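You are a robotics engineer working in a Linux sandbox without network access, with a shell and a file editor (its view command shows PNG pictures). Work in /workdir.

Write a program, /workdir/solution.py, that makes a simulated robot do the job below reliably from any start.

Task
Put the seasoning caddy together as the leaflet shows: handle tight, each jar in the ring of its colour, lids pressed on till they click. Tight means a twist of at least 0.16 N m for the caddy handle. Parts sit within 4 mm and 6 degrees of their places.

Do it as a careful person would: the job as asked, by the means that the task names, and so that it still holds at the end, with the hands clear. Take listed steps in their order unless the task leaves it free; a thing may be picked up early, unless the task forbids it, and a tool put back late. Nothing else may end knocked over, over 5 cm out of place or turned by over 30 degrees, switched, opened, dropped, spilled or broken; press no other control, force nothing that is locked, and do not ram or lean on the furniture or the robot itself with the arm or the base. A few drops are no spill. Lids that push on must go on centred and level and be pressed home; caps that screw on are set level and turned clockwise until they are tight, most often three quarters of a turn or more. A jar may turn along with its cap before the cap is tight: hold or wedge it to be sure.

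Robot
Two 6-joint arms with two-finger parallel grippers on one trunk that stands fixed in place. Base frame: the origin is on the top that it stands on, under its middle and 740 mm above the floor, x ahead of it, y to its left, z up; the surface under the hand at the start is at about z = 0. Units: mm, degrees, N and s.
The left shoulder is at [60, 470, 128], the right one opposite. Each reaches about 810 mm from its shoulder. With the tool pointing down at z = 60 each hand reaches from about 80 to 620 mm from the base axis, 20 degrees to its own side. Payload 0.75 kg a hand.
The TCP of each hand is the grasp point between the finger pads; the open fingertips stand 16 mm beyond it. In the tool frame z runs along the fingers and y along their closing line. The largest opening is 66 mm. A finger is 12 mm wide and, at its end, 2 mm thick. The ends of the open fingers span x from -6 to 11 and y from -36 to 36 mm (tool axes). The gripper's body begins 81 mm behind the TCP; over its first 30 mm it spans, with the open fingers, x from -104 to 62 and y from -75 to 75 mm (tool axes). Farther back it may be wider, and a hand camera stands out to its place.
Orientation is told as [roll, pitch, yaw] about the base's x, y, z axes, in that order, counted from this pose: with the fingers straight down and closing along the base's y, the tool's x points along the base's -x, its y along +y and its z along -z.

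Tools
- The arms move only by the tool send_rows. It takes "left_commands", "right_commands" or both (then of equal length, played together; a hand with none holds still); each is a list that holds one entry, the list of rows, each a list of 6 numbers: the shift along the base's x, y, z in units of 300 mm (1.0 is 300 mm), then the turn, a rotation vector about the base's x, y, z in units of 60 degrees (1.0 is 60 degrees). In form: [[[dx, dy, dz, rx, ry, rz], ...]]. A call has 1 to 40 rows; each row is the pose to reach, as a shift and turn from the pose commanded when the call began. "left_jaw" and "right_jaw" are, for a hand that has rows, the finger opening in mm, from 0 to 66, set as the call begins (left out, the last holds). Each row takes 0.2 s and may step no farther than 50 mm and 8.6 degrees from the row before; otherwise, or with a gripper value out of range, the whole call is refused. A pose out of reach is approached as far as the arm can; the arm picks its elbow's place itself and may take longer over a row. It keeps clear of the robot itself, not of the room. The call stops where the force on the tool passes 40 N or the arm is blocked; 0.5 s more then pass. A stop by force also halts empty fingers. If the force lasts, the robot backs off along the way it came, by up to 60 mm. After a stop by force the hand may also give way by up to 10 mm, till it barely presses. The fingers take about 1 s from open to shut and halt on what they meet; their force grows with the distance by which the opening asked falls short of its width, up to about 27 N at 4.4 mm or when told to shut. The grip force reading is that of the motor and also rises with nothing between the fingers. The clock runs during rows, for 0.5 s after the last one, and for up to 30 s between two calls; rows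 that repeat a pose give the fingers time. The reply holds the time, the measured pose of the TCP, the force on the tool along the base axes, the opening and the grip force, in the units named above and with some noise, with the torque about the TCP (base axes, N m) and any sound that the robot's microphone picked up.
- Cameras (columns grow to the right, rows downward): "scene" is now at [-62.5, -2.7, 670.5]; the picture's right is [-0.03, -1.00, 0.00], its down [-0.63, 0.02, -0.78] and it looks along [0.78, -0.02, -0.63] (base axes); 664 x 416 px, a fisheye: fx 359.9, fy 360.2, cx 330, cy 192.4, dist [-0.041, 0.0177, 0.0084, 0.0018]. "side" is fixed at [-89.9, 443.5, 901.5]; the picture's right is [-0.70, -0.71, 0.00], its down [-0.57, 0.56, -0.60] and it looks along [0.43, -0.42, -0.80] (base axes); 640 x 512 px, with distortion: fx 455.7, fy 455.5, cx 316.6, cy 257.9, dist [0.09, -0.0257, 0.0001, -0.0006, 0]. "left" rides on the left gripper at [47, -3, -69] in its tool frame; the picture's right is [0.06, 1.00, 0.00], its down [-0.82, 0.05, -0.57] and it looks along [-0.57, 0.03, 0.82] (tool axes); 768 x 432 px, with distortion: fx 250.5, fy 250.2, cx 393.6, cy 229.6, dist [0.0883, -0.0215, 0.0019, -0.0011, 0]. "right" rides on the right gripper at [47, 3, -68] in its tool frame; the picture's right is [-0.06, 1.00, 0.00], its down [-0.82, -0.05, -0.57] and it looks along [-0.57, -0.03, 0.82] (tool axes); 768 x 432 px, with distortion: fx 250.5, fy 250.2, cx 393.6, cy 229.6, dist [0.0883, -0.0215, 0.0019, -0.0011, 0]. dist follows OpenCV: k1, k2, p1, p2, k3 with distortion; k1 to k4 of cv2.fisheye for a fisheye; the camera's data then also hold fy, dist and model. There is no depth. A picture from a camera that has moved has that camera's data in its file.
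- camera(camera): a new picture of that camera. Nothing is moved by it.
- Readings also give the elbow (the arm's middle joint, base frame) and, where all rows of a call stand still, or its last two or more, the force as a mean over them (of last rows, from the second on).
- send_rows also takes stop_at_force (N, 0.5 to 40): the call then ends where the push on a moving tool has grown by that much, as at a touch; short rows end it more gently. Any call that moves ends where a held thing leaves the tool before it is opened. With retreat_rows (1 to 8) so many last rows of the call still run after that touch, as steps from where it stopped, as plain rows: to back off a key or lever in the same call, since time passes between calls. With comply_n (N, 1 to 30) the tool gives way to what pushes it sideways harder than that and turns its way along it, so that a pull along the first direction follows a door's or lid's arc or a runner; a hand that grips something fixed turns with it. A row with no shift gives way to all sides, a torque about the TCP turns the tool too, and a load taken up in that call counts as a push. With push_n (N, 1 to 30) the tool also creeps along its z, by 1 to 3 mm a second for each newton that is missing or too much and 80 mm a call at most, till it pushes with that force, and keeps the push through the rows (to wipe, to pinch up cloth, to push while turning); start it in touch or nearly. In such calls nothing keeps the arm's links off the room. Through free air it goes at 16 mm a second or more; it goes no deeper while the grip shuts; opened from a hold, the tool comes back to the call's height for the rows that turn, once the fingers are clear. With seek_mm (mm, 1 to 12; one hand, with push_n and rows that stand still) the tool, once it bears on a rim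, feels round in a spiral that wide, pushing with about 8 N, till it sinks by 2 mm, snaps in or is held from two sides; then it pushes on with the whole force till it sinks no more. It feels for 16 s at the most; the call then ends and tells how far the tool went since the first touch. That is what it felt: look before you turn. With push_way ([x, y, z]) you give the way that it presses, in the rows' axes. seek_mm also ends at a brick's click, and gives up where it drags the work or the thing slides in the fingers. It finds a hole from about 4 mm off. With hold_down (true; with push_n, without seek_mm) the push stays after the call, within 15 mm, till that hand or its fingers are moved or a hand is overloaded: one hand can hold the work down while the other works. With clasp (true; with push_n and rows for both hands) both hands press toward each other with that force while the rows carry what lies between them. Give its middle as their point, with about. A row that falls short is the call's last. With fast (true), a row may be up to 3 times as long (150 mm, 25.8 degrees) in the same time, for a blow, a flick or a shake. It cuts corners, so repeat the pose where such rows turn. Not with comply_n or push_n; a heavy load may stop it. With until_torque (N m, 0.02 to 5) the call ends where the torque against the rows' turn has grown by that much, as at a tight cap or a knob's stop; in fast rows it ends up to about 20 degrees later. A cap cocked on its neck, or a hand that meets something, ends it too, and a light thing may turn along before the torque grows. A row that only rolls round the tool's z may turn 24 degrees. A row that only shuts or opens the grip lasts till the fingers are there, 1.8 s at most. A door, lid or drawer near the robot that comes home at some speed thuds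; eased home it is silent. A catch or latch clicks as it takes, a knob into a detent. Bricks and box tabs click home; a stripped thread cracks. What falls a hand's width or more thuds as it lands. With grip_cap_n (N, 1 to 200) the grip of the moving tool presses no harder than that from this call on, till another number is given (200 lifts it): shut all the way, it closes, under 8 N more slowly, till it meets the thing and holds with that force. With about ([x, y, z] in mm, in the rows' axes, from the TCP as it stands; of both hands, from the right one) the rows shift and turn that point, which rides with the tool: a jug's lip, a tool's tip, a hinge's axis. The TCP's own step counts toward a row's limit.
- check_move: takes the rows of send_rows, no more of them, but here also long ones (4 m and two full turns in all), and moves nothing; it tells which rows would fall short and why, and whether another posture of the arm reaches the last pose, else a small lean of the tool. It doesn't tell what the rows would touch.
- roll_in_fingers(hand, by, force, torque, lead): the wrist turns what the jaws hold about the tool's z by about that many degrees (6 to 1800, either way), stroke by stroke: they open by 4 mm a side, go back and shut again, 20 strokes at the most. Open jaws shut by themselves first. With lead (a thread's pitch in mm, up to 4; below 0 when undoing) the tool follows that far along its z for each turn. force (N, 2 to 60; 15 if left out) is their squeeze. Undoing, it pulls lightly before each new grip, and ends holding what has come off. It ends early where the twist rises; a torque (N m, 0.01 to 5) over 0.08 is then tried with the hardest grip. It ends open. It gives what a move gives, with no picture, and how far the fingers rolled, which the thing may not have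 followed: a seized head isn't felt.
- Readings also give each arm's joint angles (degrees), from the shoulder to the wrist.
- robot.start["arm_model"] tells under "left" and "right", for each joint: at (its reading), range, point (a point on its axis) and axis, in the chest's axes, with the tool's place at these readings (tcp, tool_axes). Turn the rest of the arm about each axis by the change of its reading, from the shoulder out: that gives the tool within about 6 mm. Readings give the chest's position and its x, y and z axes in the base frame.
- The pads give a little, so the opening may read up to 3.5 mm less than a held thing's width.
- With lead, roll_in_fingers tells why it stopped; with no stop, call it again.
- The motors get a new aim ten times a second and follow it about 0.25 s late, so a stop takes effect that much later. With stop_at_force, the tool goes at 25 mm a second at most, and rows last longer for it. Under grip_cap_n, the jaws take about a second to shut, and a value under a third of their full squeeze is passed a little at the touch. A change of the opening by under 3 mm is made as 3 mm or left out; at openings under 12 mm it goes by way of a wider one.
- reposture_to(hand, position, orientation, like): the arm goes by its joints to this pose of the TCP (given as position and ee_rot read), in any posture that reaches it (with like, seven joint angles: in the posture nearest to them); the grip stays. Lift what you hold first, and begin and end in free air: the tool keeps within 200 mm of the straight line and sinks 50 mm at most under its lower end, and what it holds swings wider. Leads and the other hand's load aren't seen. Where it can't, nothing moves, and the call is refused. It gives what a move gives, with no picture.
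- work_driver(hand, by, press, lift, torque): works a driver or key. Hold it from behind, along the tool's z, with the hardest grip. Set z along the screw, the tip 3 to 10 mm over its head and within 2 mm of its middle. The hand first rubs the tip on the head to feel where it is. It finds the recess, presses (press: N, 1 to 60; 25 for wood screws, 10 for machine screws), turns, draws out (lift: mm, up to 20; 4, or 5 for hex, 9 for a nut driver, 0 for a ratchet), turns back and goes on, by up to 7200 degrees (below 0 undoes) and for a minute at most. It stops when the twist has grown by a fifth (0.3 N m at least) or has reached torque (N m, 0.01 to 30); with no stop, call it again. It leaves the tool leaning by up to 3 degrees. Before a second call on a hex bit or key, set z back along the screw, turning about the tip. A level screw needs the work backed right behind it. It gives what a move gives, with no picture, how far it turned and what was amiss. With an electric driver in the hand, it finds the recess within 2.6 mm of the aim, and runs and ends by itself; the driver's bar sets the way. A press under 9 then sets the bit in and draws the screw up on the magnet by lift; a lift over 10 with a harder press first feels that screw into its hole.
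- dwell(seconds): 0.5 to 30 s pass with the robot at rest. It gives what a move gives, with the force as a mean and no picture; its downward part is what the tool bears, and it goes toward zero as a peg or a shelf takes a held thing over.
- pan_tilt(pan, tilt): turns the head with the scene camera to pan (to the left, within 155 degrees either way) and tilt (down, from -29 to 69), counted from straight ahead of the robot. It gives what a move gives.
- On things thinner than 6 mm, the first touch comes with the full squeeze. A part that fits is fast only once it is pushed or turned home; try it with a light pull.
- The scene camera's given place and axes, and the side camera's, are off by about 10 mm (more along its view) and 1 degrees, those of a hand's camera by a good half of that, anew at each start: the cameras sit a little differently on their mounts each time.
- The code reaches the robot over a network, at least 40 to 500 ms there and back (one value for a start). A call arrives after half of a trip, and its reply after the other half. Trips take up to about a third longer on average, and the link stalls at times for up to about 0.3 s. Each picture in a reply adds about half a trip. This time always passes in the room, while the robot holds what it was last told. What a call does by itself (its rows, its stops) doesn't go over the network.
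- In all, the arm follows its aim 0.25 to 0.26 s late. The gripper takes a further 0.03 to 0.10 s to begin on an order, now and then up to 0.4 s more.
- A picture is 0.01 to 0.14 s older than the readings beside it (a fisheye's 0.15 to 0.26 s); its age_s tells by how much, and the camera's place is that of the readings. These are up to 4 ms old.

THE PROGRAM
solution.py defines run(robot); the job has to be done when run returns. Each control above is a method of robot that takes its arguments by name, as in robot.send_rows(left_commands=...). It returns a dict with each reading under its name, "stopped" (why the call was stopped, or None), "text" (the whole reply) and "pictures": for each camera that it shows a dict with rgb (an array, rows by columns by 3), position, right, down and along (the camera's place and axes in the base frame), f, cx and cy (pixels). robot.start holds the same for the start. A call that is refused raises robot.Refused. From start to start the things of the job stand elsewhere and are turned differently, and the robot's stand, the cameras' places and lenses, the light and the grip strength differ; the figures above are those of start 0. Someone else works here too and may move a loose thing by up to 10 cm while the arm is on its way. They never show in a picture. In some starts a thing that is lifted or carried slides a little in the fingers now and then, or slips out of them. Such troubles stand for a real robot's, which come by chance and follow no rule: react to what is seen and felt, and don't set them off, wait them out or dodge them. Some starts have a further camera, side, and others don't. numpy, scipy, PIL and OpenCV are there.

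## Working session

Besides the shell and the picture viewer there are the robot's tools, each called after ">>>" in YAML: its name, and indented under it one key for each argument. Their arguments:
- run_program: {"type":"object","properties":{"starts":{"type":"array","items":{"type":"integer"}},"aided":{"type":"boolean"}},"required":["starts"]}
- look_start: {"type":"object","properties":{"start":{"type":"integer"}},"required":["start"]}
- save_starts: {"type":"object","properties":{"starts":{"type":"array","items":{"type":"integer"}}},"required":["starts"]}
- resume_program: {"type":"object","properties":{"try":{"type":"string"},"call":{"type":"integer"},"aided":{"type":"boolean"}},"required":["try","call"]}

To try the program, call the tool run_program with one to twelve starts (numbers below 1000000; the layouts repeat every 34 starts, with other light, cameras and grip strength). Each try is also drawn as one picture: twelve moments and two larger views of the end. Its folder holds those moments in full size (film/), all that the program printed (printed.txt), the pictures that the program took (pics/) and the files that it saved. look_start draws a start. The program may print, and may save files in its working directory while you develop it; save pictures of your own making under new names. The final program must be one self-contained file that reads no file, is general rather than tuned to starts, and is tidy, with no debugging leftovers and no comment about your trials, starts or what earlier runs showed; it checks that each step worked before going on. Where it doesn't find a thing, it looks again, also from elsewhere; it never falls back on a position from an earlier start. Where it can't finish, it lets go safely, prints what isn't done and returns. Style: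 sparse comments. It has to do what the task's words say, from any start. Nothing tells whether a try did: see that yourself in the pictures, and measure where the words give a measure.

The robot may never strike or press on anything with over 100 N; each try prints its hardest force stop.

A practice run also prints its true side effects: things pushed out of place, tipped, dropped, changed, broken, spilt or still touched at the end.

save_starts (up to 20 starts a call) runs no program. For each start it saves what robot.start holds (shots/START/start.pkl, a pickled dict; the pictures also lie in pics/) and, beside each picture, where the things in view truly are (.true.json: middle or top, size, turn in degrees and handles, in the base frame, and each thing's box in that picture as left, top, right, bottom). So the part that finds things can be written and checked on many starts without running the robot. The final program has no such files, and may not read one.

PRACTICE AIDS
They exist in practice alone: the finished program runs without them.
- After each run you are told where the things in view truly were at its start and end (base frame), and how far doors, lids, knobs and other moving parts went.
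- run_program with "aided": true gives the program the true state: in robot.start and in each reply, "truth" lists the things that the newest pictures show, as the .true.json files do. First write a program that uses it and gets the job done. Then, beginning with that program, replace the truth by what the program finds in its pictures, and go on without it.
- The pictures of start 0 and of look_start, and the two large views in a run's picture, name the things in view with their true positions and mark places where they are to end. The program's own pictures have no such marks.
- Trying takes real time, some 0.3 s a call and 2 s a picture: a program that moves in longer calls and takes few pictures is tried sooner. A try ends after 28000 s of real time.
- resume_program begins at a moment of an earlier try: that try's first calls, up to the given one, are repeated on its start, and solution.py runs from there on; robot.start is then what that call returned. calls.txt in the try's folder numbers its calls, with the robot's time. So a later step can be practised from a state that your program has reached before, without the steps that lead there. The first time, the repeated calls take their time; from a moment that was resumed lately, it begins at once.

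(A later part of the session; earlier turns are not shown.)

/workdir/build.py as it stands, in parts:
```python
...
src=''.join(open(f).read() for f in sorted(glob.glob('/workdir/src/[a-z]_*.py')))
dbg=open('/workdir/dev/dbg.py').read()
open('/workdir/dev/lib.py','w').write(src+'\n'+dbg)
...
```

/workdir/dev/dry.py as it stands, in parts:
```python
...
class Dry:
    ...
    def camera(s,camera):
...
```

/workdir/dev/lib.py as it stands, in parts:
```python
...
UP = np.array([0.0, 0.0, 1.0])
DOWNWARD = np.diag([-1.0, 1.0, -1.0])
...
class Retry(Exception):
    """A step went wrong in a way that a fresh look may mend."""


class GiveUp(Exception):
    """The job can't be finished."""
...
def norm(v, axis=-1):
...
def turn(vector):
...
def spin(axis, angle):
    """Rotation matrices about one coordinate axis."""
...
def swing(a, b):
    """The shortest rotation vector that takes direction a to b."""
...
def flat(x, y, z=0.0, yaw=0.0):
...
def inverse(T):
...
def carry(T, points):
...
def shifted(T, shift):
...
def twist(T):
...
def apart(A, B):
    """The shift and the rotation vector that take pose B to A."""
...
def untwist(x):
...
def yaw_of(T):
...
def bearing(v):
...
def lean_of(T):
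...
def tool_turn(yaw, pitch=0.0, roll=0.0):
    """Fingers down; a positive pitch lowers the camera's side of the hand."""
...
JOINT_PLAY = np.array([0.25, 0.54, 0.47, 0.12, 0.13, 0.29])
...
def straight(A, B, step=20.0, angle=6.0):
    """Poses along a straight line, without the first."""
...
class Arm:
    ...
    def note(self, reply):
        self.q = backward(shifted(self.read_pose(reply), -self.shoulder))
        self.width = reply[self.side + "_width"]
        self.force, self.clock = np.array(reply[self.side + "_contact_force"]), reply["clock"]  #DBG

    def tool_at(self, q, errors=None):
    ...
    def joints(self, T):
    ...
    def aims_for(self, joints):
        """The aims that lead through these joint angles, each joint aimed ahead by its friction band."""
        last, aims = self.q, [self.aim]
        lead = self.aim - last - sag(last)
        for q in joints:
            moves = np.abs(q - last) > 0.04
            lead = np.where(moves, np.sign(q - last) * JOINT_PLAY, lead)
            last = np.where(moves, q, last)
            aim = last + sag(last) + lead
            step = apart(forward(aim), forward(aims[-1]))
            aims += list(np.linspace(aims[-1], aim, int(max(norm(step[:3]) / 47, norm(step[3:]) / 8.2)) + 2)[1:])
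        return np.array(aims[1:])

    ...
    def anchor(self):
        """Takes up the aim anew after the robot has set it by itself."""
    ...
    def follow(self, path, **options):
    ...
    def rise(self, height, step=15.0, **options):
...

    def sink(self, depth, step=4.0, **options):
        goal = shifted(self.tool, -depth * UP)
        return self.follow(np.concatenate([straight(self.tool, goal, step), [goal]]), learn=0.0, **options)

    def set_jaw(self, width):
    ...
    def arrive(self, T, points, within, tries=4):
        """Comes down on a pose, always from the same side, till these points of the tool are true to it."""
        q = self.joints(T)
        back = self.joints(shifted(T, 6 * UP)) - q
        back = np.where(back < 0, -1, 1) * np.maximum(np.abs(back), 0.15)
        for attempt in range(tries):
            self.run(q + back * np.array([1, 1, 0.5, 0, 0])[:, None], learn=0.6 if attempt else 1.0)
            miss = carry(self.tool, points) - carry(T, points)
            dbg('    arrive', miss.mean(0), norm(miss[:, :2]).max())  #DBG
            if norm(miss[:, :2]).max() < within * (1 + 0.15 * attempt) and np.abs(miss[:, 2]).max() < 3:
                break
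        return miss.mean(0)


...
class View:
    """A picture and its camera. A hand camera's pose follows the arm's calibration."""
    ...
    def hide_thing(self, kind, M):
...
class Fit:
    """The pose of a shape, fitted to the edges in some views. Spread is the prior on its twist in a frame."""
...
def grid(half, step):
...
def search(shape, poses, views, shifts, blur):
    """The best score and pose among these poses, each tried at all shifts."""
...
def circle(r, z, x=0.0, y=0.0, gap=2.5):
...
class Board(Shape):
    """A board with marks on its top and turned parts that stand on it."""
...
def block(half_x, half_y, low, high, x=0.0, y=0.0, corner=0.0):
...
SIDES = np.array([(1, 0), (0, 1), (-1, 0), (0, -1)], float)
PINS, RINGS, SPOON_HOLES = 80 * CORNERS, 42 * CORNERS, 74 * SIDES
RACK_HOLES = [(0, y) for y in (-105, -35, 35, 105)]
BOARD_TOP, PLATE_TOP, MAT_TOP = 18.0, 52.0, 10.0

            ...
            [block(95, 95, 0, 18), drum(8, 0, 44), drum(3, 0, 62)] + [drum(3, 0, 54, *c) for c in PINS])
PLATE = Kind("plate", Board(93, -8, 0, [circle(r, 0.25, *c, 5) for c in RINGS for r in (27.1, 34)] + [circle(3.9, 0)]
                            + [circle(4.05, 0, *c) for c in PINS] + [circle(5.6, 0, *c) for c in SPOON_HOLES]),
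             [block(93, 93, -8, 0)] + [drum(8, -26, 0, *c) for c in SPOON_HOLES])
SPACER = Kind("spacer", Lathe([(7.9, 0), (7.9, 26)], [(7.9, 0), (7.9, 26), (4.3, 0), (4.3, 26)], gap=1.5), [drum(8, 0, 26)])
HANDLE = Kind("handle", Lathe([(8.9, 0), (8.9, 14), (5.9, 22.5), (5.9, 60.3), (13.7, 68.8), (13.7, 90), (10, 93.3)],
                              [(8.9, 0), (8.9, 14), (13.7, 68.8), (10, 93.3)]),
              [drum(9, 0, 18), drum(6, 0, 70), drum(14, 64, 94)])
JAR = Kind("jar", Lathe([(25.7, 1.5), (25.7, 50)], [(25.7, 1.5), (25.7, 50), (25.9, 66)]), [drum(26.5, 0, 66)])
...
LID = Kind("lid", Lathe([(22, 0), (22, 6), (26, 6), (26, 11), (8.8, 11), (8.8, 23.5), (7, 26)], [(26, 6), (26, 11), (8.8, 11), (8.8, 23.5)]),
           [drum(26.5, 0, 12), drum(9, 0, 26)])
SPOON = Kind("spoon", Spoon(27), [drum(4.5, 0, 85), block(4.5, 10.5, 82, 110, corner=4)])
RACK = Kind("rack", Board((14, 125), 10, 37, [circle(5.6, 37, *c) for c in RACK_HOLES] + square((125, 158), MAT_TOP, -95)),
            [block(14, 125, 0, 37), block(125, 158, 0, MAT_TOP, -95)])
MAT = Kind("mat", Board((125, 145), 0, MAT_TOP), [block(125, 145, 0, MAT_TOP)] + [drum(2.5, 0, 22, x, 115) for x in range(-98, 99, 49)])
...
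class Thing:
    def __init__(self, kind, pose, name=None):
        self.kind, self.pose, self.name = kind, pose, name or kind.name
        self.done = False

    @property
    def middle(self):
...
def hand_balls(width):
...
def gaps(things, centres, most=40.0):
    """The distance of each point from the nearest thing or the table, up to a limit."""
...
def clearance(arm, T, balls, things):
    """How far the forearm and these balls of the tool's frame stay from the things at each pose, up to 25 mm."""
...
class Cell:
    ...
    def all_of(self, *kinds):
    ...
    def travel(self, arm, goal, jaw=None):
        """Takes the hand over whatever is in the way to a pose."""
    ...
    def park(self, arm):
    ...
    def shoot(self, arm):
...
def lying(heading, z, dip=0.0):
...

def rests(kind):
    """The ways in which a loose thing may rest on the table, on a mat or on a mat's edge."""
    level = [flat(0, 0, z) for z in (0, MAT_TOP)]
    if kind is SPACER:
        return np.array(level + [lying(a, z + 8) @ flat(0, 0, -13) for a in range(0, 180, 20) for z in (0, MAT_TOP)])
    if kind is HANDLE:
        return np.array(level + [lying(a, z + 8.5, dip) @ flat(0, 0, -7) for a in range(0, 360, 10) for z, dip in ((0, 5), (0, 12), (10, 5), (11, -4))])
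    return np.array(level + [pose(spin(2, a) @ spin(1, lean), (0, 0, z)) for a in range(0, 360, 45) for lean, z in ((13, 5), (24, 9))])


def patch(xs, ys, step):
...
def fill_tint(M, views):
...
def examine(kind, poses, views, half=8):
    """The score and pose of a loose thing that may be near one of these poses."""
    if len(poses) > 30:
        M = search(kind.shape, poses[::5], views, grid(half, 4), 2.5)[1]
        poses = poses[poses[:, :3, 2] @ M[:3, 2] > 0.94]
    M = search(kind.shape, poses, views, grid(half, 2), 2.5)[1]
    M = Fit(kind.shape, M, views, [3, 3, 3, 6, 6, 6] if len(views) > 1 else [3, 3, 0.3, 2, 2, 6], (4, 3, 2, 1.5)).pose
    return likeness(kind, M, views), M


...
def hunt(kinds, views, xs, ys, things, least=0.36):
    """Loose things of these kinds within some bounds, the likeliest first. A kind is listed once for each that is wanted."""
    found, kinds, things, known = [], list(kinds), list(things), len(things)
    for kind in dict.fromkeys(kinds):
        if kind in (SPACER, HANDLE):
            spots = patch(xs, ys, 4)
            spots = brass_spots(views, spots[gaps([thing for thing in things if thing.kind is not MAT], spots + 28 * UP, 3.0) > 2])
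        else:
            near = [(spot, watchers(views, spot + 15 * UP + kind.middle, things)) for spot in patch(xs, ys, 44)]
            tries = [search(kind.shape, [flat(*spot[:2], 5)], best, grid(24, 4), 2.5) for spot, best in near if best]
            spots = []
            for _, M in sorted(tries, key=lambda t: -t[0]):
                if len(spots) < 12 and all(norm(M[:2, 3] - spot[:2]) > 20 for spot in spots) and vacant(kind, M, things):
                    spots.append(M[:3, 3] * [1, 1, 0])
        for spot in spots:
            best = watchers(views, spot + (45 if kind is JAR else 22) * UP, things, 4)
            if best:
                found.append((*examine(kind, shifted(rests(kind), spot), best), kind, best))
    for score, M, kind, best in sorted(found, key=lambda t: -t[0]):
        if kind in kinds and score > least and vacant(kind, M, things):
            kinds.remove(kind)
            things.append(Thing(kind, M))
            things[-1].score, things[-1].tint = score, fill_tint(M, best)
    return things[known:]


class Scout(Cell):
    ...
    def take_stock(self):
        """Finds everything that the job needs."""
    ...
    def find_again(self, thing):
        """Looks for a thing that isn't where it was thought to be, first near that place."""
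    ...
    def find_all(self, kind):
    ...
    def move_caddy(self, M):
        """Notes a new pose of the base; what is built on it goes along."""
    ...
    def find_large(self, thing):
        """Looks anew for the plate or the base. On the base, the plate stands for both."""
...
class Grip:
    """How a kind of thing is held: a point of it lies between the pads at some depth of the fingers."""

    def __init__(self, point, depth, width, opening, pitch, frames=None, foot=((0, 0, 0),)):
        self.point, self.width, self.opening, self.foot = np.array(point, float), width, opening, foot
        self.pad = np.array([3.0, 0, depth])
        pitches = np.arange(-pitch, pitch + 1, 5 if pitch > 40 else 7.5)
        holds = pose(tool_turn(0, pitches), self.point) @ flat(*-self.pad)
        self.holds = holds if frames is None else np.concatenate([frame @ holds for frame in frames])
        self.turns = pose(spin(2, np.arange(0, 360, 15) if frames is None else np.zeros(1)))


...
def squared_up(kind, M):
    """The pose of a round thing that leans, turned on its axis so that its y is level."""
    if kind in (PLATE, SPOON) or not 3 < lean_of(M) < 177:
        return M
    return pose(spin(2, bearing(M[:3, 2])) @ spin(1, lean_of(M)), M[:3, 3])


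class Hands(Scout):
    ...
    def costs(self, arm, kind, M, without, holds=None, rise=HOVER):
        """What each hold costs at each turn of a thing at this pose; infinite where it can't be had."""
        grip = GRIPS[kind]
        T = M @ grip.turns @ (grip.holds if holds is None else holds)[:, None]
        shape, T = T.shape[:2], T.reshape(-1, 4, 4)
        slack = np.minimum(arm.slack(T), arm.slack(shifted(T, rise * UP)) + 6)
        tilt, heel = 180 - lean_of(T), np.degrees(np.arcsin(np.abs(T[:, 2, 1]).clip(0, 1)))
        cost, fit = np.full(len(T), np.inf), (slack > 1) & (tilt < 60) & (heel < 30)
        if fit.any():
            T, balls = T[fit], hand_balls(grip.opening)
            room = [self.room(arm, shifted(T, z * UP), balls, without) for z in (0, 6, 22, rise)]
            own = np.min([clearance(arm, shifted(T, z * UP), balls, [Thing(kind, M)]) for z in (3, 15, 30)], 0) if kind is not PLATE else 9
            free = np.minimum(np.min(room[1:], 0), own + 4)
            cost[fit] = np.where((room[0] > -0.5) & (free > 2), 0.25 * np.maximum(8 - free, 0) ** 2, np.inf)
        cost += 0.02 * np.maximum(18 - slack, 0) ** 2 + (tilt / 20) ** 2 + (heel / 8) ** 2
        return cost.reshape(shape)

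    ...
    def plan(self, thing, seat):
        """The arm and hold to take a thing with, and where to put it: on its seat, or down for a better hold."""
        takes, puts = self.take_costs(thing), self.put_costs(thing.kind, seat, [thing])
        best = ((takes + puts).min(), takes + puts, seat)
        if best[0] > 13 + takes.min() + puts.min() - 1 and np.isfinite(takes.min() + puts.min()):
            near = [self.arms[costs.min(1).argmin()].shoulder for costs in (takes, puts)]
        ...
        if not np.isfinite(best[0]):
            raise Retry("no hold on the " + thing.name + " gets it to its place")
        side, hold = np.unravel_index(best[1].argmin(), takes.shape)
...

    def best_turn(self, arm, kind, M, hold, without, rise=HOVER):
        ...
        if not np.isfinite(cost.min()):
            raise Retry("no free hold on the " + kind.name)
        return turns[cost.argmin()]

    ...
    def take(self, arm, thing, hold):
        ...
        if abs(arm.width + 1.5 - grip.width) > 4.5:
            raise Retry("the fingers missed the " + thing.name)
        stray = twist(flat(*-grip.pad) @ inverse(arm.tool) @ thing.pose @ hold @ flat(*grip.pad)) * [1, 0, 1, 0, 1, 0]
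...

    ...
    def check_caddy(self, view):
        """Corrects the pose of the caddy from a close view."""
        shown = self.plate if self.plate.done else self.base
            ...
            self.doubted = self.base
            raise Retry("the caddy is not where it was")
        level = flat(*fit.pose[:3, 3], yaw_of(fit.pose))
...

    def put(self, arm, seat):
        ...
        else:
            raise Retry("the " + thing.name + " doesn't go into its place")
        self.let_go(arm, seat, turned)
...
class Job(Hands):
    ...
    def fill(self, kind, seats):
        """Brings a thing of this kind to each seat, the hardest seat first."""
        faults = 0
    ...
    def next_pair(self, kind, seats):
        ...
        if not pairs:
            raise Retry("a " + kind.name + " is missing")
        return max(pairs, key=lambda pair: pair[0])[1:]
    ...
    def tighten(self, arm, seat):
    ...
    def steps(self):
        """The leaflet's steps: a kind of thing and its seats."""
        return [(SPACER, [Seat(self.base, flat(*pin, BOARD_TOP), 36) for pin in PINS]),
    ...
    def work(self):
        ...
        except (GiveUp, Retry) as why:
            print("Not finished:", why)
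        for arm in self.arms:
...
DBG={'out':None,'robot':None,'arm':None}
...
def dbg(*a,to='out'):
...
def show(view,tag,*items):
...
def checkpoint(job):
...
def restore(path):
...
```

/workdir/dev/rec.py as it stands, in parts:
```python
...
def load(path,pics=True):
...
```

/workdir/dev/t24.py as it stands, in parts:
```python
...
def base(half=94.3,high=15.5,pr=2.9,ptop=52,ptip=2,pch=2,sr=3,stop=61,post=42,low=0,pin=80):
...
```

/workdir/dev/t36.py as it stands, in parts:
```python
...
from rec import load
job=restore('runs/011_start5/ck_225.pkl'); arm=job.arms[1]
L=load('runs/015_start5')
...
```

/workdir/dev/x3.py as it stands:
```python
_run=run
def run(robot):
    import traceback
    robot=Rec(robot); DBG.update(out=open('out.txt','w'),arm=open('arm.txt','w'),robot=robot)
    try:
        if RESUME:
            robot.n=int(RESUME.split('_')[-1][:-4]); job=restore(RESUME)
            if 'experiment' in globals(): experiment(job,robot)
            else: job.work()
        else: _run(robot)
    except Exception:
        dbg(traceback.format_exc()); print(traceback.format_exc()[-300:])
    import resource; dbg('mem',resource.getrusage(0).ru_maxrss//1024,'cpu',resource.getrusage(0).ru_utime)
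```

View /workdir/view/a.png

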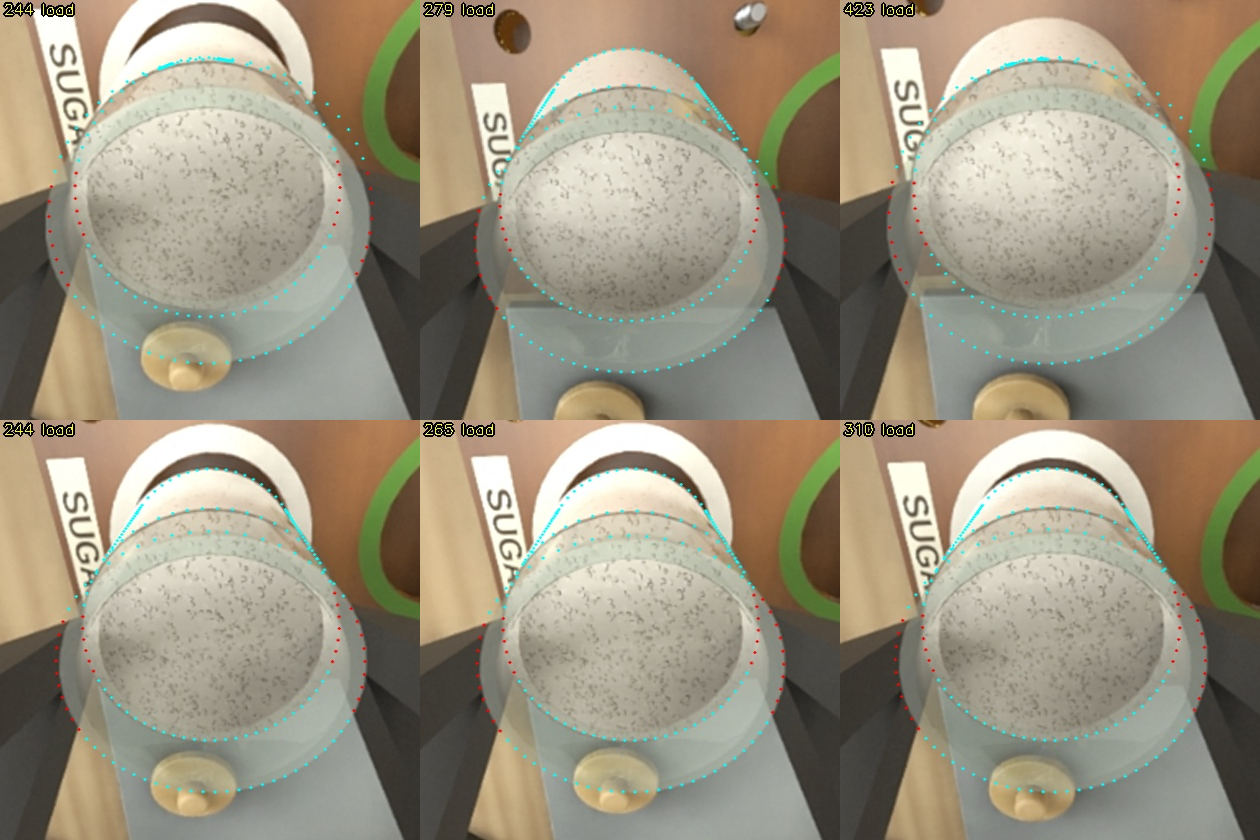

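```bash
cd /workdir
python3 - <<'E'
import re
def sub(f,a,b,n=1):
    s=open(f).read(); assert a in s,(f,a); open(f,'w').write(s.replace(a,b,n))
f='src/b_arm.py'
sub(f,"""        self.width = reply[self.side + "_width"]
        self.force, self.clock = np.array(reply[self.side + "_contact_force"]), reply["clock"]  #DBG
""","""        self.width, self.force = reply[self.side + "_width"], np.array(reply[self.side + "_contact_force"])
        self.clock = reply["clock"]  #DBG
""")
sub(f,"""            lead = np.where(moves, np.sign(q - last) * JOINT_PLAY, lead)
""","""            lead = np.where(moves, np.sign(q - last) * JOINT_PLAY, lead * [0, 1, 1, 1, 1, 1])
""")
sub(f,"""    def sink(self, depth, step=4.0, **options):
        goal = shifted(self.tool, -depth * UP)
        return self.follow(np.concatenate([straight(self.tool, goal, step), [goal]]), learn=0.0, **options)
""","""    def sink(self, depth, line=None):
        \"\"\"Goes down from the present height, on the plumb line through a pose.\"\"\"
        line = self.tool if line is None else line
        goal = shifted(line, (self.tool[2, 3] - depth - line[2, 3]) * UP)
        return self.follow(np.concatenate([straight(self.tool, goal, 5), [goal]]), learn=0.0)
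""")
sub(f,"np.maximum(np.abs(back), 0.15)","np.maximum(np.abs(back), [0.35, 0.15, 0.15, 0.15, 0.15, 0.15])")
f='src/d_shapes.py'
sub(f,"18.0, 52.0, 10.0","18.0, 50.0, 10.0")
sub(f,"Board(93, -8, 0,","Board(93, -6, 0,")
sub(f,"[block(93, 93, -8, 0)]","[block(93, 93, -6, 0)]")
f='src/e_rig.py'
sub(f,"""    def __init__(self, kind, pose, name=None):
        self.kind, self.pose, self.name = kind, pose, name or kind.name
        self.done = False
""","""    def __init__(self, kind, pose):
        self.kind, self.pose, self.name = kind, pose, kind.name
        self.done, self.colour, self.tint, self.mark = False, None, None, None
""")
f='src/h_find.py'
sub(f,"""def rests(kind):
    \"\"\"The ways in which a loose thing may rest on the table, on a mat or on a mat's edge.\"\"\"
""","""def laid(kind, heading):
    \"\"\"A spacer or the handle on its side, with its middle over the origin.\"\"\"
    return lying(heading, *((12, 4) if kind is HANDLE else (8, 0))) @ flat(*-kind.middle)


def rests(kind):
    \"\"\"The ways in which a loose thing may rest on the table, on a mat or on a mat's edge.\"\"\"
""")
sub(f,"""    M = Fit(kind.shape, M, views, [3, 3, 3, 6, 6, 6] if len(views) > 1 else [3, 3, 0.3, 2, 2, 6], (4, 3, 2, 1.5)).pose
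""","""    spread = np.array([3, 3, 3, 6, 6, 6] if len(views) > 1 else [3, 3, 0.3, 2, 2, 6])
    M = Fit(kind.shape, M, views, spread, (4, 3, 2, 1.5)).pose
    if kind is not SPOON and abs(M[2, 2]) > 0.996:
        M = pose(turn(swing(M[:3, 2], UP * M[2, 2])) @ M[:3, :3], M[:3, 3])
        M = Fit(kind.shape, M, views, spread * [1, 1, 1, 0.01, 0.01, 1], (2, 1.5)).pose
""")
sub(f,"things[-1].score, things[-1].tint = score, fill_tint(M, best)","things[-1].tint = fill_tint(M, best)\n            things[-1].score = score  #DBG")
E
cat > src/j_hands.py <<'E'
# ---------------------------------------------------------------- taking and putting

class Grip:
    """How a kind of thing is held: a point of it lies between the pads at some depth of the fingers."""

    def __init__(self, point, depth, width, opening, pitch, frames=None, foot=((0, 0, 0),)):
        self.width, self.opening, self.foot = width, opening, foot
        self.pad = np.array([3.0, 0, depth])
        holds = pose(tool_turn(0, np.arange(-pitch, pitch + 1, 7.5)), point) @ flat(*-self.pad)
        self.holds = holds if frames is None else np.concatenate([frame @ holds for frame in frames])
        self.turns = pose(spin(2, np.arange(0, 360, 15) if frames is None else np.zeros(1)))


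GRIPS = {
    SPACER: Grip((0, 0, 15), 12, 16, 36, 90),
    HANDLE: Grip((0, 0, 80), 8, 28, 48, 90),
    JAR: Grip((0, 0, 52), 8, 52, 66, 30),
    LID: Grip((0, 0, 19.5), 11.5, 17.6, 40, 30),
    SPOON: Grip((0, 0, 85), 8, 9, 30, 30, [flat(0, 0, 0, a) for a in (90, -90)]),
    PLATE: Grip((0, 0, -3), 10, 30, 52, 30, [flat(*42 * side, 0, bearing(side) + a) for side in SIDES for a in (0, 180)], np.c_[PINS, np.zeros(4)]),
}
GRIPS[SPACER].turns = np.concatenate([GRIPS[SPACER].turns, pose(spin(1, 180), 26 * UP) @ GRIPS[SPACER].turns])
HOVER = 50.0


class Seat:
    """A place for a thing on another, or on the table. The thing enters it from some height on, if it is within the play."""

    def __init__(self, on, local, entry=0.0, play=1.5, colour=None, finish=None, final=True):
        self.on, self.local, self.entry, self.play = on, local, entry, play
        self.colour, self.finish, self.final = colour, finish, final
        self.thing = None

    @property
    def pose(self):
        return self.on.pose @ self.local if self.on else self.local


def squared_up(kind, M):
    """The pose of a round thing that leans, turned on its axis so that its y is level."""
    if kind in (PLATE, SPOON) or not 3 < lean_of(M) < 177:
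        return M
    return pose(spin(2, bearing(M[:3, 2])) @ spin(1, lean_of(M)), M[:3, 3])


def next_probe(misses, play):
    """The likeliest offset of a hole, given the offsets at which it was missed."""
    spots = grid(6, 0.5)
    odds = (1 + (norm(spots) / 2) ** 2) ** -2
    for miss in misses:
        odds *= 1 - 0.8 / (1 + (norm(spots - miss) / play) ** 4)
    return spots[np.argmax(odds @ (1 / (1 + (norm(spots[:, None] - spots) / play) ** 4)))]


class Planner(Scout):
    """Chooses arms, holds and places to set things down in between."""

    def costs(self, arm, kind, M, without, holds=None, rise=HOVER):
        """What each hold costs at each turn of a thing at this pose; infinite where it can't be had."""
        grip = GRIPS[kind]
        T = M @ grip.turns @ (grip.holds if holds is None else holds)[:, None]
        shape, T = T.shape[:2], T.reshape(-1, 4, 4)
        slack = np.minimum(arm.slack(T), arm.slack(shifted(T, rise * UP)) + 6)
        tilt, heel = 180 - lean_of(T), np.degrees(np.arcsin(np.abs(T[:, 2, 1]).clip(0, 1)))
        cost, fit = np.full(len(T), np.inf), (slack > 1) & (tilt < 61) & (heel < 30)
        if fit.any():
            T, balls = T[fit], hand_balls(grip.opening)
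            room = [self.room(arm, shifted(T, z * UP), balls, without) for z in (0, 6, 22, rise)]
            own = np.min([clearance(arm, shifted(T, z * UP), balls, [Thing(kind, M)]) for z in (3, 15, 30)], 0) if kind is not PLATE else 9
            free = np.minimum(np.min(room[1:], 0), own + 4)
            cost[fit] = np.where((room[0] > -0.5) & (free > 2), 0.25 * np.maximum(8 - free, 0) ** 2, np.inf)
        cost += 0.02 * np.maximum(18 - slack, 0) ** 2 + (tilt / 20) ** 2 + (heel / 8) ** 2
        return cost.reshape(shape)

    def take_costs(self, thing):
        M = squared_up(thing.kind, thing.pose)
        return np.array([self.costs(arm, thing.kind, M, [thing]).min(1) for arm in self.arms])

    def put_costs(self, kind, seat, without=()):
        return np.array([self.costs(arm, kind, seat.pose, without, rise=max(seat.entry + 25, 40)).min(1) for arm in self.arms])

    def free_spots(self, thing, r, near, count):
        """Level places on the table or a mat with this much room around, the handiest to some points first."""
        spots = patch((110, 500), (-420, 420), 15)
        others = [other for other in self.things if other is not thing]
        raised = gaps(self.all_of(MAT, RACK), spots[:, None] + circle(r + 8, 5, gap=10)[:, :3]) < 0
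        spots[:, 2] = MAT_TOP * raised.all(1)
        low = np.min(gaps(others, spots[:, None] + np.vstack([circle(r + 14, 7, gap=8), circle(r / 2, 7)])[:, :3]), 1)
        cost = sum(np.maximum(norm(spots[:, :2] - point[:2]) - 400, 0) ** 2 for point in near) / 100
        cost += 4 * np.maximum(60 - gaps(others, spots + 60 * UP, 90.0), 0) + 0.05 * norm(spots - self.base.pose[:3, 3])
        cost[(raised.any(1) != raised.all(1)) | (low < 6)] = np.inf
        best = []
        while len(best) < count and np.isfinite(cost.min()):
            best.append(flat(*spots[cost.argmin()]))
            cost[norm(spots - spots[cost.argmin()]) < 50] = np.inf
        return best

    def spare_seats(self, thing, near):
        """Places where a thing can be set down for a while."""
        kind = thing.kind
        if kind is PLATE:
            return [Seat(None, thing.pose @ flat(0, 0, 0, a), final=False) for a in (0, 90, 180, 270)] + [
                Seat(self.base, flat(0, 0, PLATE_TOP, a), 10, final=False) for a in (90, 180, 270)]
        if kind is SPOON:
            seats = [Seat(self.plate, flat(*hole, -SPOON_DEPTH, bearing(hole) + a), SPOON_DEPTH, 1.0, final=False) for hole in SPOON_HOLES for a in (0, 180)]
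            return [seat for seat in seats if all(norm(seat.pose[:3, 3] - spoon.pose[:3, 3]) > 20 for spoon in self.all_of(SPOON) if spoon is not thing)]
        poses = self.free_spots(thing, kind.high[0], near, 5) if kind is not HANDLE else []
        if kind is HANDLE or kind is SPACER and abs(thing.pose[2, 2]) < 0.7:
            poses += [spot @ laid(kind, a) for spot in self.free_spots(thing, kind.middle[2], near, 3) for a in range(0, 360, 45)]
        return [Seat(None, M, final=False) for M in poses]

    def plan(self, thing, seat):
        """The arm and hold to take a thing with, and where to put it: on its seat, or down for a better hold."""
        takes, puts = self.take_costs(thing), self.put_costs(thing.kind, seat, [thing])
        best = ((takes + puts).min(), takes + puts, seat)
        if 12 + takes.min() + puts.min() < best[0]:
            near = [self.arms[costs.min(1).argmin()].shoulder for costs in (takes, puts)]
            for spare in self.spare_seats(thing, near):
                between = self.put_costs(thing.kind, spare, [thing])
                cost = 12 + (takes + between).min() + min((between + puts).min(), 100 + between.min())
                if cost < best[0]:
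                    best = (cost, takes + between, spare)
        if not np.isfinite(best[0]):
            raise Retry("no hold on the " + thing.name + " gets it to its place")
        side, hold = np.unravel_index(best[1].argmin(), takes.shape)
        dbg('plan', thing.name, thing.middle, lean_of(thing.pose), self.arms[side].side, 'hold', hold, 'cost', best[0], takes.min(), puts.min(), 'to', best[2].pose[:3, 3], lean_of(best[2].pose), best[2].final)  #DBG
        return self.arms[side], GRIPS[thing.kind].holds[hold], best[2]

    def best_turn(self, arm, kind, M, hold, without, rise=HOVER):
        turns = GRIPS[kind].turns
        cost = self.costs(arm, kind, M, without, hold[None], rise)[0] + np.abs(arm.joints(M @ turns @ hold)[:, 5] - arm.q[5]) / 120
        if not np.isfinite(cost.min()):
            raise Retry("no free hold on the " + kind.name)
        return turns[cost.argmin()]


class Hands(Planner):
    """Takes things and puts them on their seats, guided by the hand's camera."""

    def spot(self, thing, view):
        """Corrects the pose of a thing from a close view."""
        for other in self.all_of(JAR, LID, HANDLE, SPOON):
            if other is not thing and (thing.kind is PLATE or norm(other.middle - view.pose[:3, 3]) < norm(thing.middle - view.pose[:3, 3]) - 30):
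                view.hide_thing(other.kind, other.pose)
        score, M = examine(thing.kind, [thing.pose], [view], 10)
        dbg('  spot', thing.name, score, apart(M, thing.pose))  #DBG
        show(view, 'spot', (thing.kind.shape, M))  #DBG
        if score < 0.25:
            raise Retry("the " + thing.name + " is not where it was thought to be", thing)
        thing.pose = M

    def grasp(self, arm, thing, hold):
        """Shuts the fingers on a thing; gives the pose that the hand was to have."""
        kind, grip = thing.kind, GRIPS[thing.kind]
        thing.pose = squared_up(kind, thing.pose)
        thing.pose = thing.pose @ self.best_turn(arm, kind, thing.pose, hold, [thing])
        self.travel(arm, shifted(thing.pose @ hold, HOVER * UP), grip.opening)
        self.spot(thing, self.shoot(arm))
        T = thing.pose @ hold
        arm.follow(np.array([shifted(T, z * UP) for z in (36, 24, 14)]))
        miss = arm.arrive(shifted(T, 3 * UP), [grip.pad], 1.0, 3)
        if miss[2] > -2:
            arm.sink(3 + miss[2])
        arm.set_jaw(0)
        dbg('  closed', arm.width, twist(inverse(T) @ arm.tool))  #DBG
        if abs(arm.width + 1.5 - grip.width) > 4.5:
            raise Retry("the fingers missed the " + thing.name, thing)
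        return T

    def take(self, arm, thing, hold):
        T, pad = self.grasp(arm, thing, hold), flat(*GRIPS[thing.kind].pad)
        stray = twist(inverse(arm.tool @ pad) @ T @ pad) * [1, 0, 1, 0, 1, 0]
        arm.load, arm.grip = thing, pad @ untwist(stray) @ inverse(hold @ pad)
        arm.rise(HOVER)
        self.feel_load(arm)

    @staticmethod
    def feel_load(arm):
        thing = arm.load
        if arm.width < GRIPS[thing.kind].width - 6:
            arm.load = None
            raise Retry("the " + thing.name + " has slipped out of the fingers", thing)

    def check_load(self, arm, view, doubt):
        """Measures how the load sits in the fingers. In doubt, it may have slid or tipped by much."""
        self.feel_load(arm)
        kind, tool = arm.load.kind, arm.tool
        frame, M = tool @ flat(*GRIPS[kind].pad), tool @ arm.grip
        tips = frame @ pose(spin(1, np.arange(-15, 16, 3))) @ inverse(frame) @ M
        slid = search(kind.shape, tips, [view], grid(12, 1.5)[:, [0, 2, 1]] @ tool[:3, :3].T, 1.2)[1]
        fits = [Fit(kind.shape, start, [view], [spread, 0.7, spread, 1, 2 * spread, 3], (4, 3, 2, 1.5), frame) for start, spread in ((M, 1), (slid, 2))]
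        found = fits[int(fits[1].share * fits[1].count > (1.05 if doubt else 1.4) * fits[0].share * fits[0].count)].pose
        dbg('  load', arm.width, *[x for fit in fits for x in (fit.share, fit.count, twist(inverse(frame) @ fit.pose @ inverse(M) @ frame))], 'alt' * (found is not fits[0].pose))  #DBG
        show(view, 'load', (kind.shape, found))  #DBG
        arm.grip = inverse(tool) @ found
        view.hide_thing(kind, found)

    def check_caddy(self, view):
        """Corrects the pose of the caddy from a close view."""
        shown = self.plate if self.plate.done else self.base
        for other in self.all_of(SPACER, HANDLE, JAR, LID, SPOON):
            if other is not view.arm.load and norm(other.middle - shown.pose[:3, 3]) < 170 and (other.kind is not SPACER or shown is self.base):
                view.hide_thing(other.kind, other.pose)
        moved = search(shown.kind.shape, [shown.pose @ flat(0, 0, 0, a) for a in (-4, -2, 0, 2, 4)], [view], grid(8, 1), 1.2)[1]
        fits = [Fit(shown.kind.shape, M, [view], [2, 2, 0.7, 0.15, 0.15, 0.7], (4, 3, 2, 1.5)) for M in (shown.pose, moved)]
        fit = fits[int(fits[1].share > fits[0].share + 0.12)]
        dbg('  caddy', *[x for fit in fits for x in (fit.share, fit.count, apart(fit.pose, shown.pose))])  #DBG
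        show(view, 'caddy', (shown.kind.shape, fit.pose))  #DBG
        if fit.count > 40 and fit.share < 0.3:
            raise Retry("the caddy is not where it was", self.base)
        if fit.count > 40:
            self.move_caddy(flat(*fit.pose[:3, 3], yaw_of(fit.pose)) @ inverse(shown.pose) @ self.base.pose)

    def put(self, arm, seat):
        """Feels for the seat with the load, and looks anew after every few misses."""
        thing, misses = arm.load, []
        turned = self.best_turn(arm, thing.kind, seat.pose, inverse(arm.grip), [thing], seat.entry + 25)
        for attempt in range(12):
            if attempt % 3 == 0:
                self.travel(arm, shifted(seat.pose @ turned @ inverse(arm.grip), (seat.entry + 22) * UP))
                view = self.shoot(arm)
                self.check_load(arm, view, attempt > 0)
                if seat.on and thing is not self.plate:
                    self.check_caddy(view)
            T, foot = seat.pose @ turned @ inverse(arm.grip), carry(arm.grip @ inverse(turned), GRIPS[thing.kind].foot)
            arm.arrive(shifted(T, next_probe(misses, seat.play) + (seat.entry + 4) * UP), foot, 0.5 * seat.play if seat.on else 3.0)
            self.lower(arm, T[2, 3], seat.entry, 3.5 if thing.kind is JAR or not seat.on else 6.5)
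            miss = np.mean(carry(arm.tool, foot) - carry(T, foot), 0)
            if miss[2] < max(seat.entry - 10, 4) or not seat.on:
                return self.let_go(arm, seat, turned)
            misses.append(miss * [1, 1, 0])
            arm.rise(seat.entry + 10 - miss[2])
        raise Retry("the " + thing.name + " doesn't go into its place", self.base)

    @staticmethod
    def lower(arm, home, entry, push):
        """Lowers the hand step by step, the shortest ones at the entry and at home, till the load bears."""
        line, idle = arm.tool, arm.force[2]
        for _ in range(16):
            high = arm.tool[2, 3] - home
            arm.sink(3.5 if high > entry - 5 else np.clip(high - 2, 3.5, 9), line)
            now = arm.tool[2, 3] - home
            dbg('    sink', now, arm.force - idle * UP, (arm.tool - line)[:2, 3])  #DBG
            if now < -6 or arm.force[2] - idle > (push if now > 2 else 3.5) or high - now < 0.7:
                break

    def let_go(self, arm, seat, turned):
        thing = arm.load
        if seat.finish:
            seat.finish(arm, seat)
        arm.set_jaw(GRIPS[thing.kind].opening)
        arm.load, thing.pose = None, seat.pose @ turned
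        arm.rise(HOVER)
        view = self.shoot(arm)
        self.spot(thing, view)
        if seat.final and norm(thing.middle - carry(seat.pose, thing.kind.middle)) < 6:
            seat.thing, thing.done = thing, True


E
cat > src/k_job.py <<'E'
# ---------------------------------------------------------------- the job

class Job(Hands):
    def __init__(self, robot):
        super().__init__(robot)
        self.todo = None

    def fill(self, kind, seats):
        """Brings a thing of this kind to each seat, the hardest seat first."""
        faults = 0
        while any(not seat.thing for seat in seats):
            checkpoint(self)  #DBG
            try:
                self.find_all(kind)
                thing, seat = self.next_pair(kind, [seat for seat in seats if not seat.thing])
                arm, hold, stop = self.plan(thing, seat)
                if kind is PLATE and stop.on:
                    self.travel(arm, shifted(stop.pose @ hold, 60 * UP), 66)
                    self.check_caddy(self.shoot(arm))
                self.take(arm, thing, hold)
                self.put(arm, stop)
                dbg('PUT', thing.name, thing.done, arm.clock)  #DBG
            except Retry as why:
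                dbg('RETRY', why)  #DBG
                faults += 1
                if faults > 3:
                    raise GiveUp(str(why))
                self.recover(why.doubted)

    def next_pair(self, kind, seats):
        things = [thing for thing in self.all_of(kind) if not thing.done]
        takes = [self.take_costs(thing) for thing in things]
        pairs = []
        for seat in seats:
            puts = self.put_costs(kind, seat, things)
            options = [(min((take + puts).min(), 14 + take.min() + puts.min(), 999), i) for i, take in enumerate(takes)
                       if not seat.colour or things[i].colour == seat.colour]
            if options:
                cost, i = min(options)
                pairs.append((cost if cost < 999 else -1, things[i], seat))
        if not pairs:
            raise Retry("a " + kind.name + " is missing")
        return max(pairs, key=lambda pair: pair[0])[1:]

    def set_down(self, arm):
        """Puts the load on the handiest spare place."""
        thing = arm.load
        seats = self.spare_seats(thing, [arm.shoulder])
        costs = [self.costs(arm, thing.kind, seat.pose, [thing], inverse(arm.grip)[None]).min() + 20 * bool(seat.on) for seat in seats]
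        if not np.isfinite(min(costs, default=np.inf)):
            raise GiveUp("there is no room to set down the " + thing.name)
        self.put(arm, seats[np.argmin(costs)])

    def recover(self, doubted):
        for arm in self.arms:
            if arm.load:
                self.set_down(arm)
            elif not arm.parked:
                arm.set_jaw(max(arm.width, 30) + 10)
                arm.rise(40)
        if doubted in (self.plate, self.base):
            self.find_large(doubted)
        elif doubted:
            self.find_again(doubted)

    def press(self, arm, seat):
        for depth in (4, 7, 10, 14, 18, 22):
            reply = arm.sink(depth)
            dbg('    press', (arm.tool @ arm.grip - seat.pose)[:3, 3], arm.force, 'click' in reply['text'], reply['text'].replace('\n', ' ')[-120:])  #DBG
            if "click" in reply["text"]:
                break

    def steps(self):
        """The leaflet's steps: a kind of thing and its seats."""
        return [(SPACER, [Seat(self.base, flat(*pin, BOARD_TOP), 36) for pin in PINS]),
                (PLATE, [Seat(self.base, flat(0, 0, PLATE_TOP), 10, 1.2)]),
                (HANDLE, [Seat(self.base, flat(0, 0, PLATE_TOP + 2), 10)]),
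                (JAR, [Seat(self.plate, flat(*ring, BOARD_TOP - PLATE_TOP), 32, 1.5, colour) for colour, ring in self.rings.items()]),
                (LID, [Seat(jar, flat(0, 0, 62), 4, finish=self.press) for jar in self.all_of(JAR)]),
                (SPOON, [Seat(self.plate, flat(*hole, -SPOON_DEPTH, bearing(hole)), SPOON_DEPTH, 1.0) for hole in SPOON_HOLES])]

    def work(self):
        try:
            if not self.todo:
                self.take_stock()
                self.todo = self.steps()
            for kind, seats in self.todo:
                self.fill(kind, seats)
        except (GiveUp, Retry) as why:
            print("Not finished:", why)
        for arm in self.arms:
            self.park(arm)


def run(robot):
    Job(robot).work()
E
python3 - <<'E'
def sub(f,a,b,n=1):
    s=open(f).read(); assert a in s,(f,a); open(f,'w').write(s.replace(a,b,n))
sub('src/a_geom.py','''    """A step went wrong in a way that a fresh look may mend."""
''','''    """A step went wrong in a way that a fresh look at the doubted thing may mend."""

    def __init__(self, why, doubted=None):
        super().__init__(why)
        self.doubted = doubted
''')
sub('src/d_shapes.py',"BOARD_TOP, PLATE_TOP, MAT_TOP = 18.0, 50.0, 10.0","BOARD_TOP, PLATE_TOP, MAT_TOP, SPOON_DEPTH = 18.0, 50.0, 10.0, 24.0")
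E
cat > dev/ex.py <<'E'
def adopt(job,robot):
    for a in job.arms: a.note(robot.start); a.anchor(); a.load=None; a.parked=False
    for a in job.arms: a.rise(20)
    job.arms[0].parked=True
def tell(robot,arm,*names):
    r=robot.camera(camera=arm.side); t=r['truth']; t=t['things'] if isinstance(t,dict) else t
    dbg('TRUTH',[{k:v for k,v in x.items() if k not in('box','size')} for x in t if x['name'] in names])
    return View(r['pictures'][arm.side],arm)
def refresh(job):
    done=[[s.thing for s in seats] for k,seats in job.todo]; job.todo=job.steps()
    for (k,seats),d in zip(job.todo,done):
        for s,t in zip(seats,d): s.thing=t
E
cat dev/ex.py > dev/e5.py; cat >> dev/e5.py <<'E'
def experiment(job,robot):
    adopt(job,robot); job.base.pose[2,3]=job.plate.pose[2,3]-PLATE_TOP; job.find_large(job.plate); refresh(job)
    job.fill(*job.todo[2])
    tell(robot,job.arms[job.arms[0].parked],'caddy handle','caddy base')
    checkpoint(job)
E
python3 build.py dbg runs/011_start5/ck_225.pkl dev/e5.py; cat > dev/t37.py <<'E'
import sys,time; sys.path.insert(0,'/workdir/dev')
from lib import *
DBG['out']=sys.stdout
job=restore('runs/011_start5/ck_225.pkl'); job.todo=job.steps()
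print(job.base.pose[:3,3],job.plate.pose[:3,3])
t=time.time(); job.plan(job.all_of(HANDLE)[0],job.todo[2][1][0]); print(time.time()-t)
print(job.take_costs(job.all_of(HANDLE)[0]).round(0)); print(job.put_costs(HANDLE,job.todo[2][1][0]).round(0))
E
python3 dev/t37.py
```

```text
Traceback (most recent call last):
  File "/workdir/dev/t37.py", line 4, in <module>
    job=restore('runs/011_start5/ck_225.pkl'); job.todo=job.steps()
  File "/workdir/dev/lib.py", line 1632, in restore
    return _U(open(path,'rb')).load()
           ~~~~~~~~~~~~~~~~~~~~~~~~^^
AttributeError: 'Job' object has no attribute 'tighten'
```

```bash
cd /workdir && python3 - <<'E'
def sub(f,a,b,n=1):
    s=open(f).read(); assert a in s,(f,a); open(f,'w').write(s.replace(a,b,n))
sub('src/k_job.py','''    def press(self''','''    def tighten(self, handle):
        hold = pose(DOWNWARD, 84 * UP)
        arm = min(self.arms, key=lambda arm: self.costs(arm, HANDLE, handle.pose, [handle], hold[None]).min())
        self.grasp(arm, handle, hold)
        reply = self.robot.roll_in_fingers(hand=arm.side, by=1440, force=20, torque=0.25, lead=1.0)
        arm.note(reply)
        arm.anchor()
        dbg('  roll', reply['text'].replace('\\n', ' '))  #DBG

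    def press(self''')
E
python3 build.py dbg runs/011_start5/ck_225.pkl dev/e5.py; python3 dev/t37.py
```

```text
[ 3.00512506e+02 -1.33484844e+02 -2.97304278e-01] [ 299.33858335 -130.26662226   50.02679893]
 plan handle [495 143 11.9] 86.25 left hold 4 cost 12.78 0.04 0.00 to [301 -133 51.7] 0.00 True
2.570711851119995
[[ 0.  0.  0.  1.  4. inf inf inf inf inf inf inf inf inf inf inf inf inf
  inf inf  4.  2.  0.  0.  0.]
 [inf inf inf inf inf inf inf inf inf inf inf inf inf inf inf inf inf inf
  inf inf inf inf inf inf inf]]
[[inf inf inf inf  9.  7.  5.  4.  2. inf inf inf inf inf inf inf  2.  4.
   5.  7.  9. inf inf inf inf]
 [inf inf inf inf  9.  7.  5.  4.  2.  1.  1.  0.  0.  0.  1.  1.  2.  4.
   5.  7.  9. inf inf inf inf]]
```

>>> resume_program:
  try: "010_start5"
  call: 180
  aided: true

```text
start 5: the program ran to its end; ended at 973 s after 360 calls; force stops 0; side effects: none; picture: runs/017_start5/film.png
truly, at the start (base frame, mm): caddy base middle [300.0, -130.0, 31.0], turned -90.0 degrees; brass spacer middle [167.0, 232.0, 13.0], turned -54.0 degrees; brass spacer middle [440.0, 229.0, 23.0], turned -114.0 degrees; brass spacer middle [515.0, 274.0, 13.0], turned -156.0 degrees; brass spacer middle [331.0, 305.0, 13.0], turned 80.0 degrees; jar holder plate middle [325.0, 110.0, 23.0], turned -90.0 degrees; chilli flake jar middle [446.0, -231.0, 38.0], turned -152.0 degrees; seasoning spoon middle [420.0, -310.0, 65.0], turned -90.0 degrees; sugar jar middle [288.0, -382.0, 43.0], turned 77.0 degrees; seasoning spoon middle [420.0, -380.0, 65.0], turned -90.0 degrees; peanut jar middle [340.0, -456.0, 43.0], turned -90.0 degrees; seasoning spoon middle [420.0, -450.0, 65.0], turned -90.0 degrees; green chilli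 jar middle [268.0, -603.0, 33.0], turned 141.0 degrees; seasoning spoon middle [420.0, -520.0, 65.0], turned -90.0 degrees; caddy handle middle [492.0, 149.0, 12.0], turned 141.0 degrees; jar lid middle [251.0, -463.0, 23.0], turned 5.0 degrees
truly, at the end (base frame, mm): caddy base middle [302.0, -129.0, 31.0], turned -88.0 degrees; brass spacer middle [385.0, -207.0, 31.0], turned -129.0 degrees; brass spacer middle [220.0, -53.0, 31.0], turned -151.0 degrees; brass spacer middle [379.0, -46.0, 31.0], turned 56.0 degrees; jar holder plate middle [303.0, -128.0, 37.0], turned -88.0 degrees; chilli flake jar middle [446.0, -231.0, 38.0], turned -152.0 degrees; seasoning spoon middle [420.0, -310.0, 65.0], turned -90.0 degrees; sugar jar middle [288.0, -382.0, 43.0], turned 77.0 degrees; seasoning spoon middle [420.0, -380.0, 65.0], turned -90.0 degrees; peanut jar middle [340.0, -456.0, 43.0], turned -90.0 degrees; seasoning spoon middle [420.0, -450.0, 65.0], turned -90.0 degrees; green chilli jar middle [268.0, -603.0, 33.0], turned 141.0 degrees; seasoning spoon middle [420.0, -520.0, 65.0], turned -90.0 degrees; caddy handle middle [302.0, -129.0, 101.0], turned 131.0 degrees; jar lid middle [251.0, -463.0, 23.0], turned 5.0 degrees; jar lid middle [250.0, -326.0, 23.0], turned 29.0 degrees
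job,robot)
                                  ~~~~~~~~~~^^^^^^^^^^^
  File "solution.py", line 1673, in experiment
    job.fill(*job.todo[2])
    ~~~~~~~~^^^^^^^^^^^^^^
  File "solution.py", line 1524, in fill
    raise GiveUp(str(why))
<run_path>.GiveUp: the handle is not where it was thought to be
```

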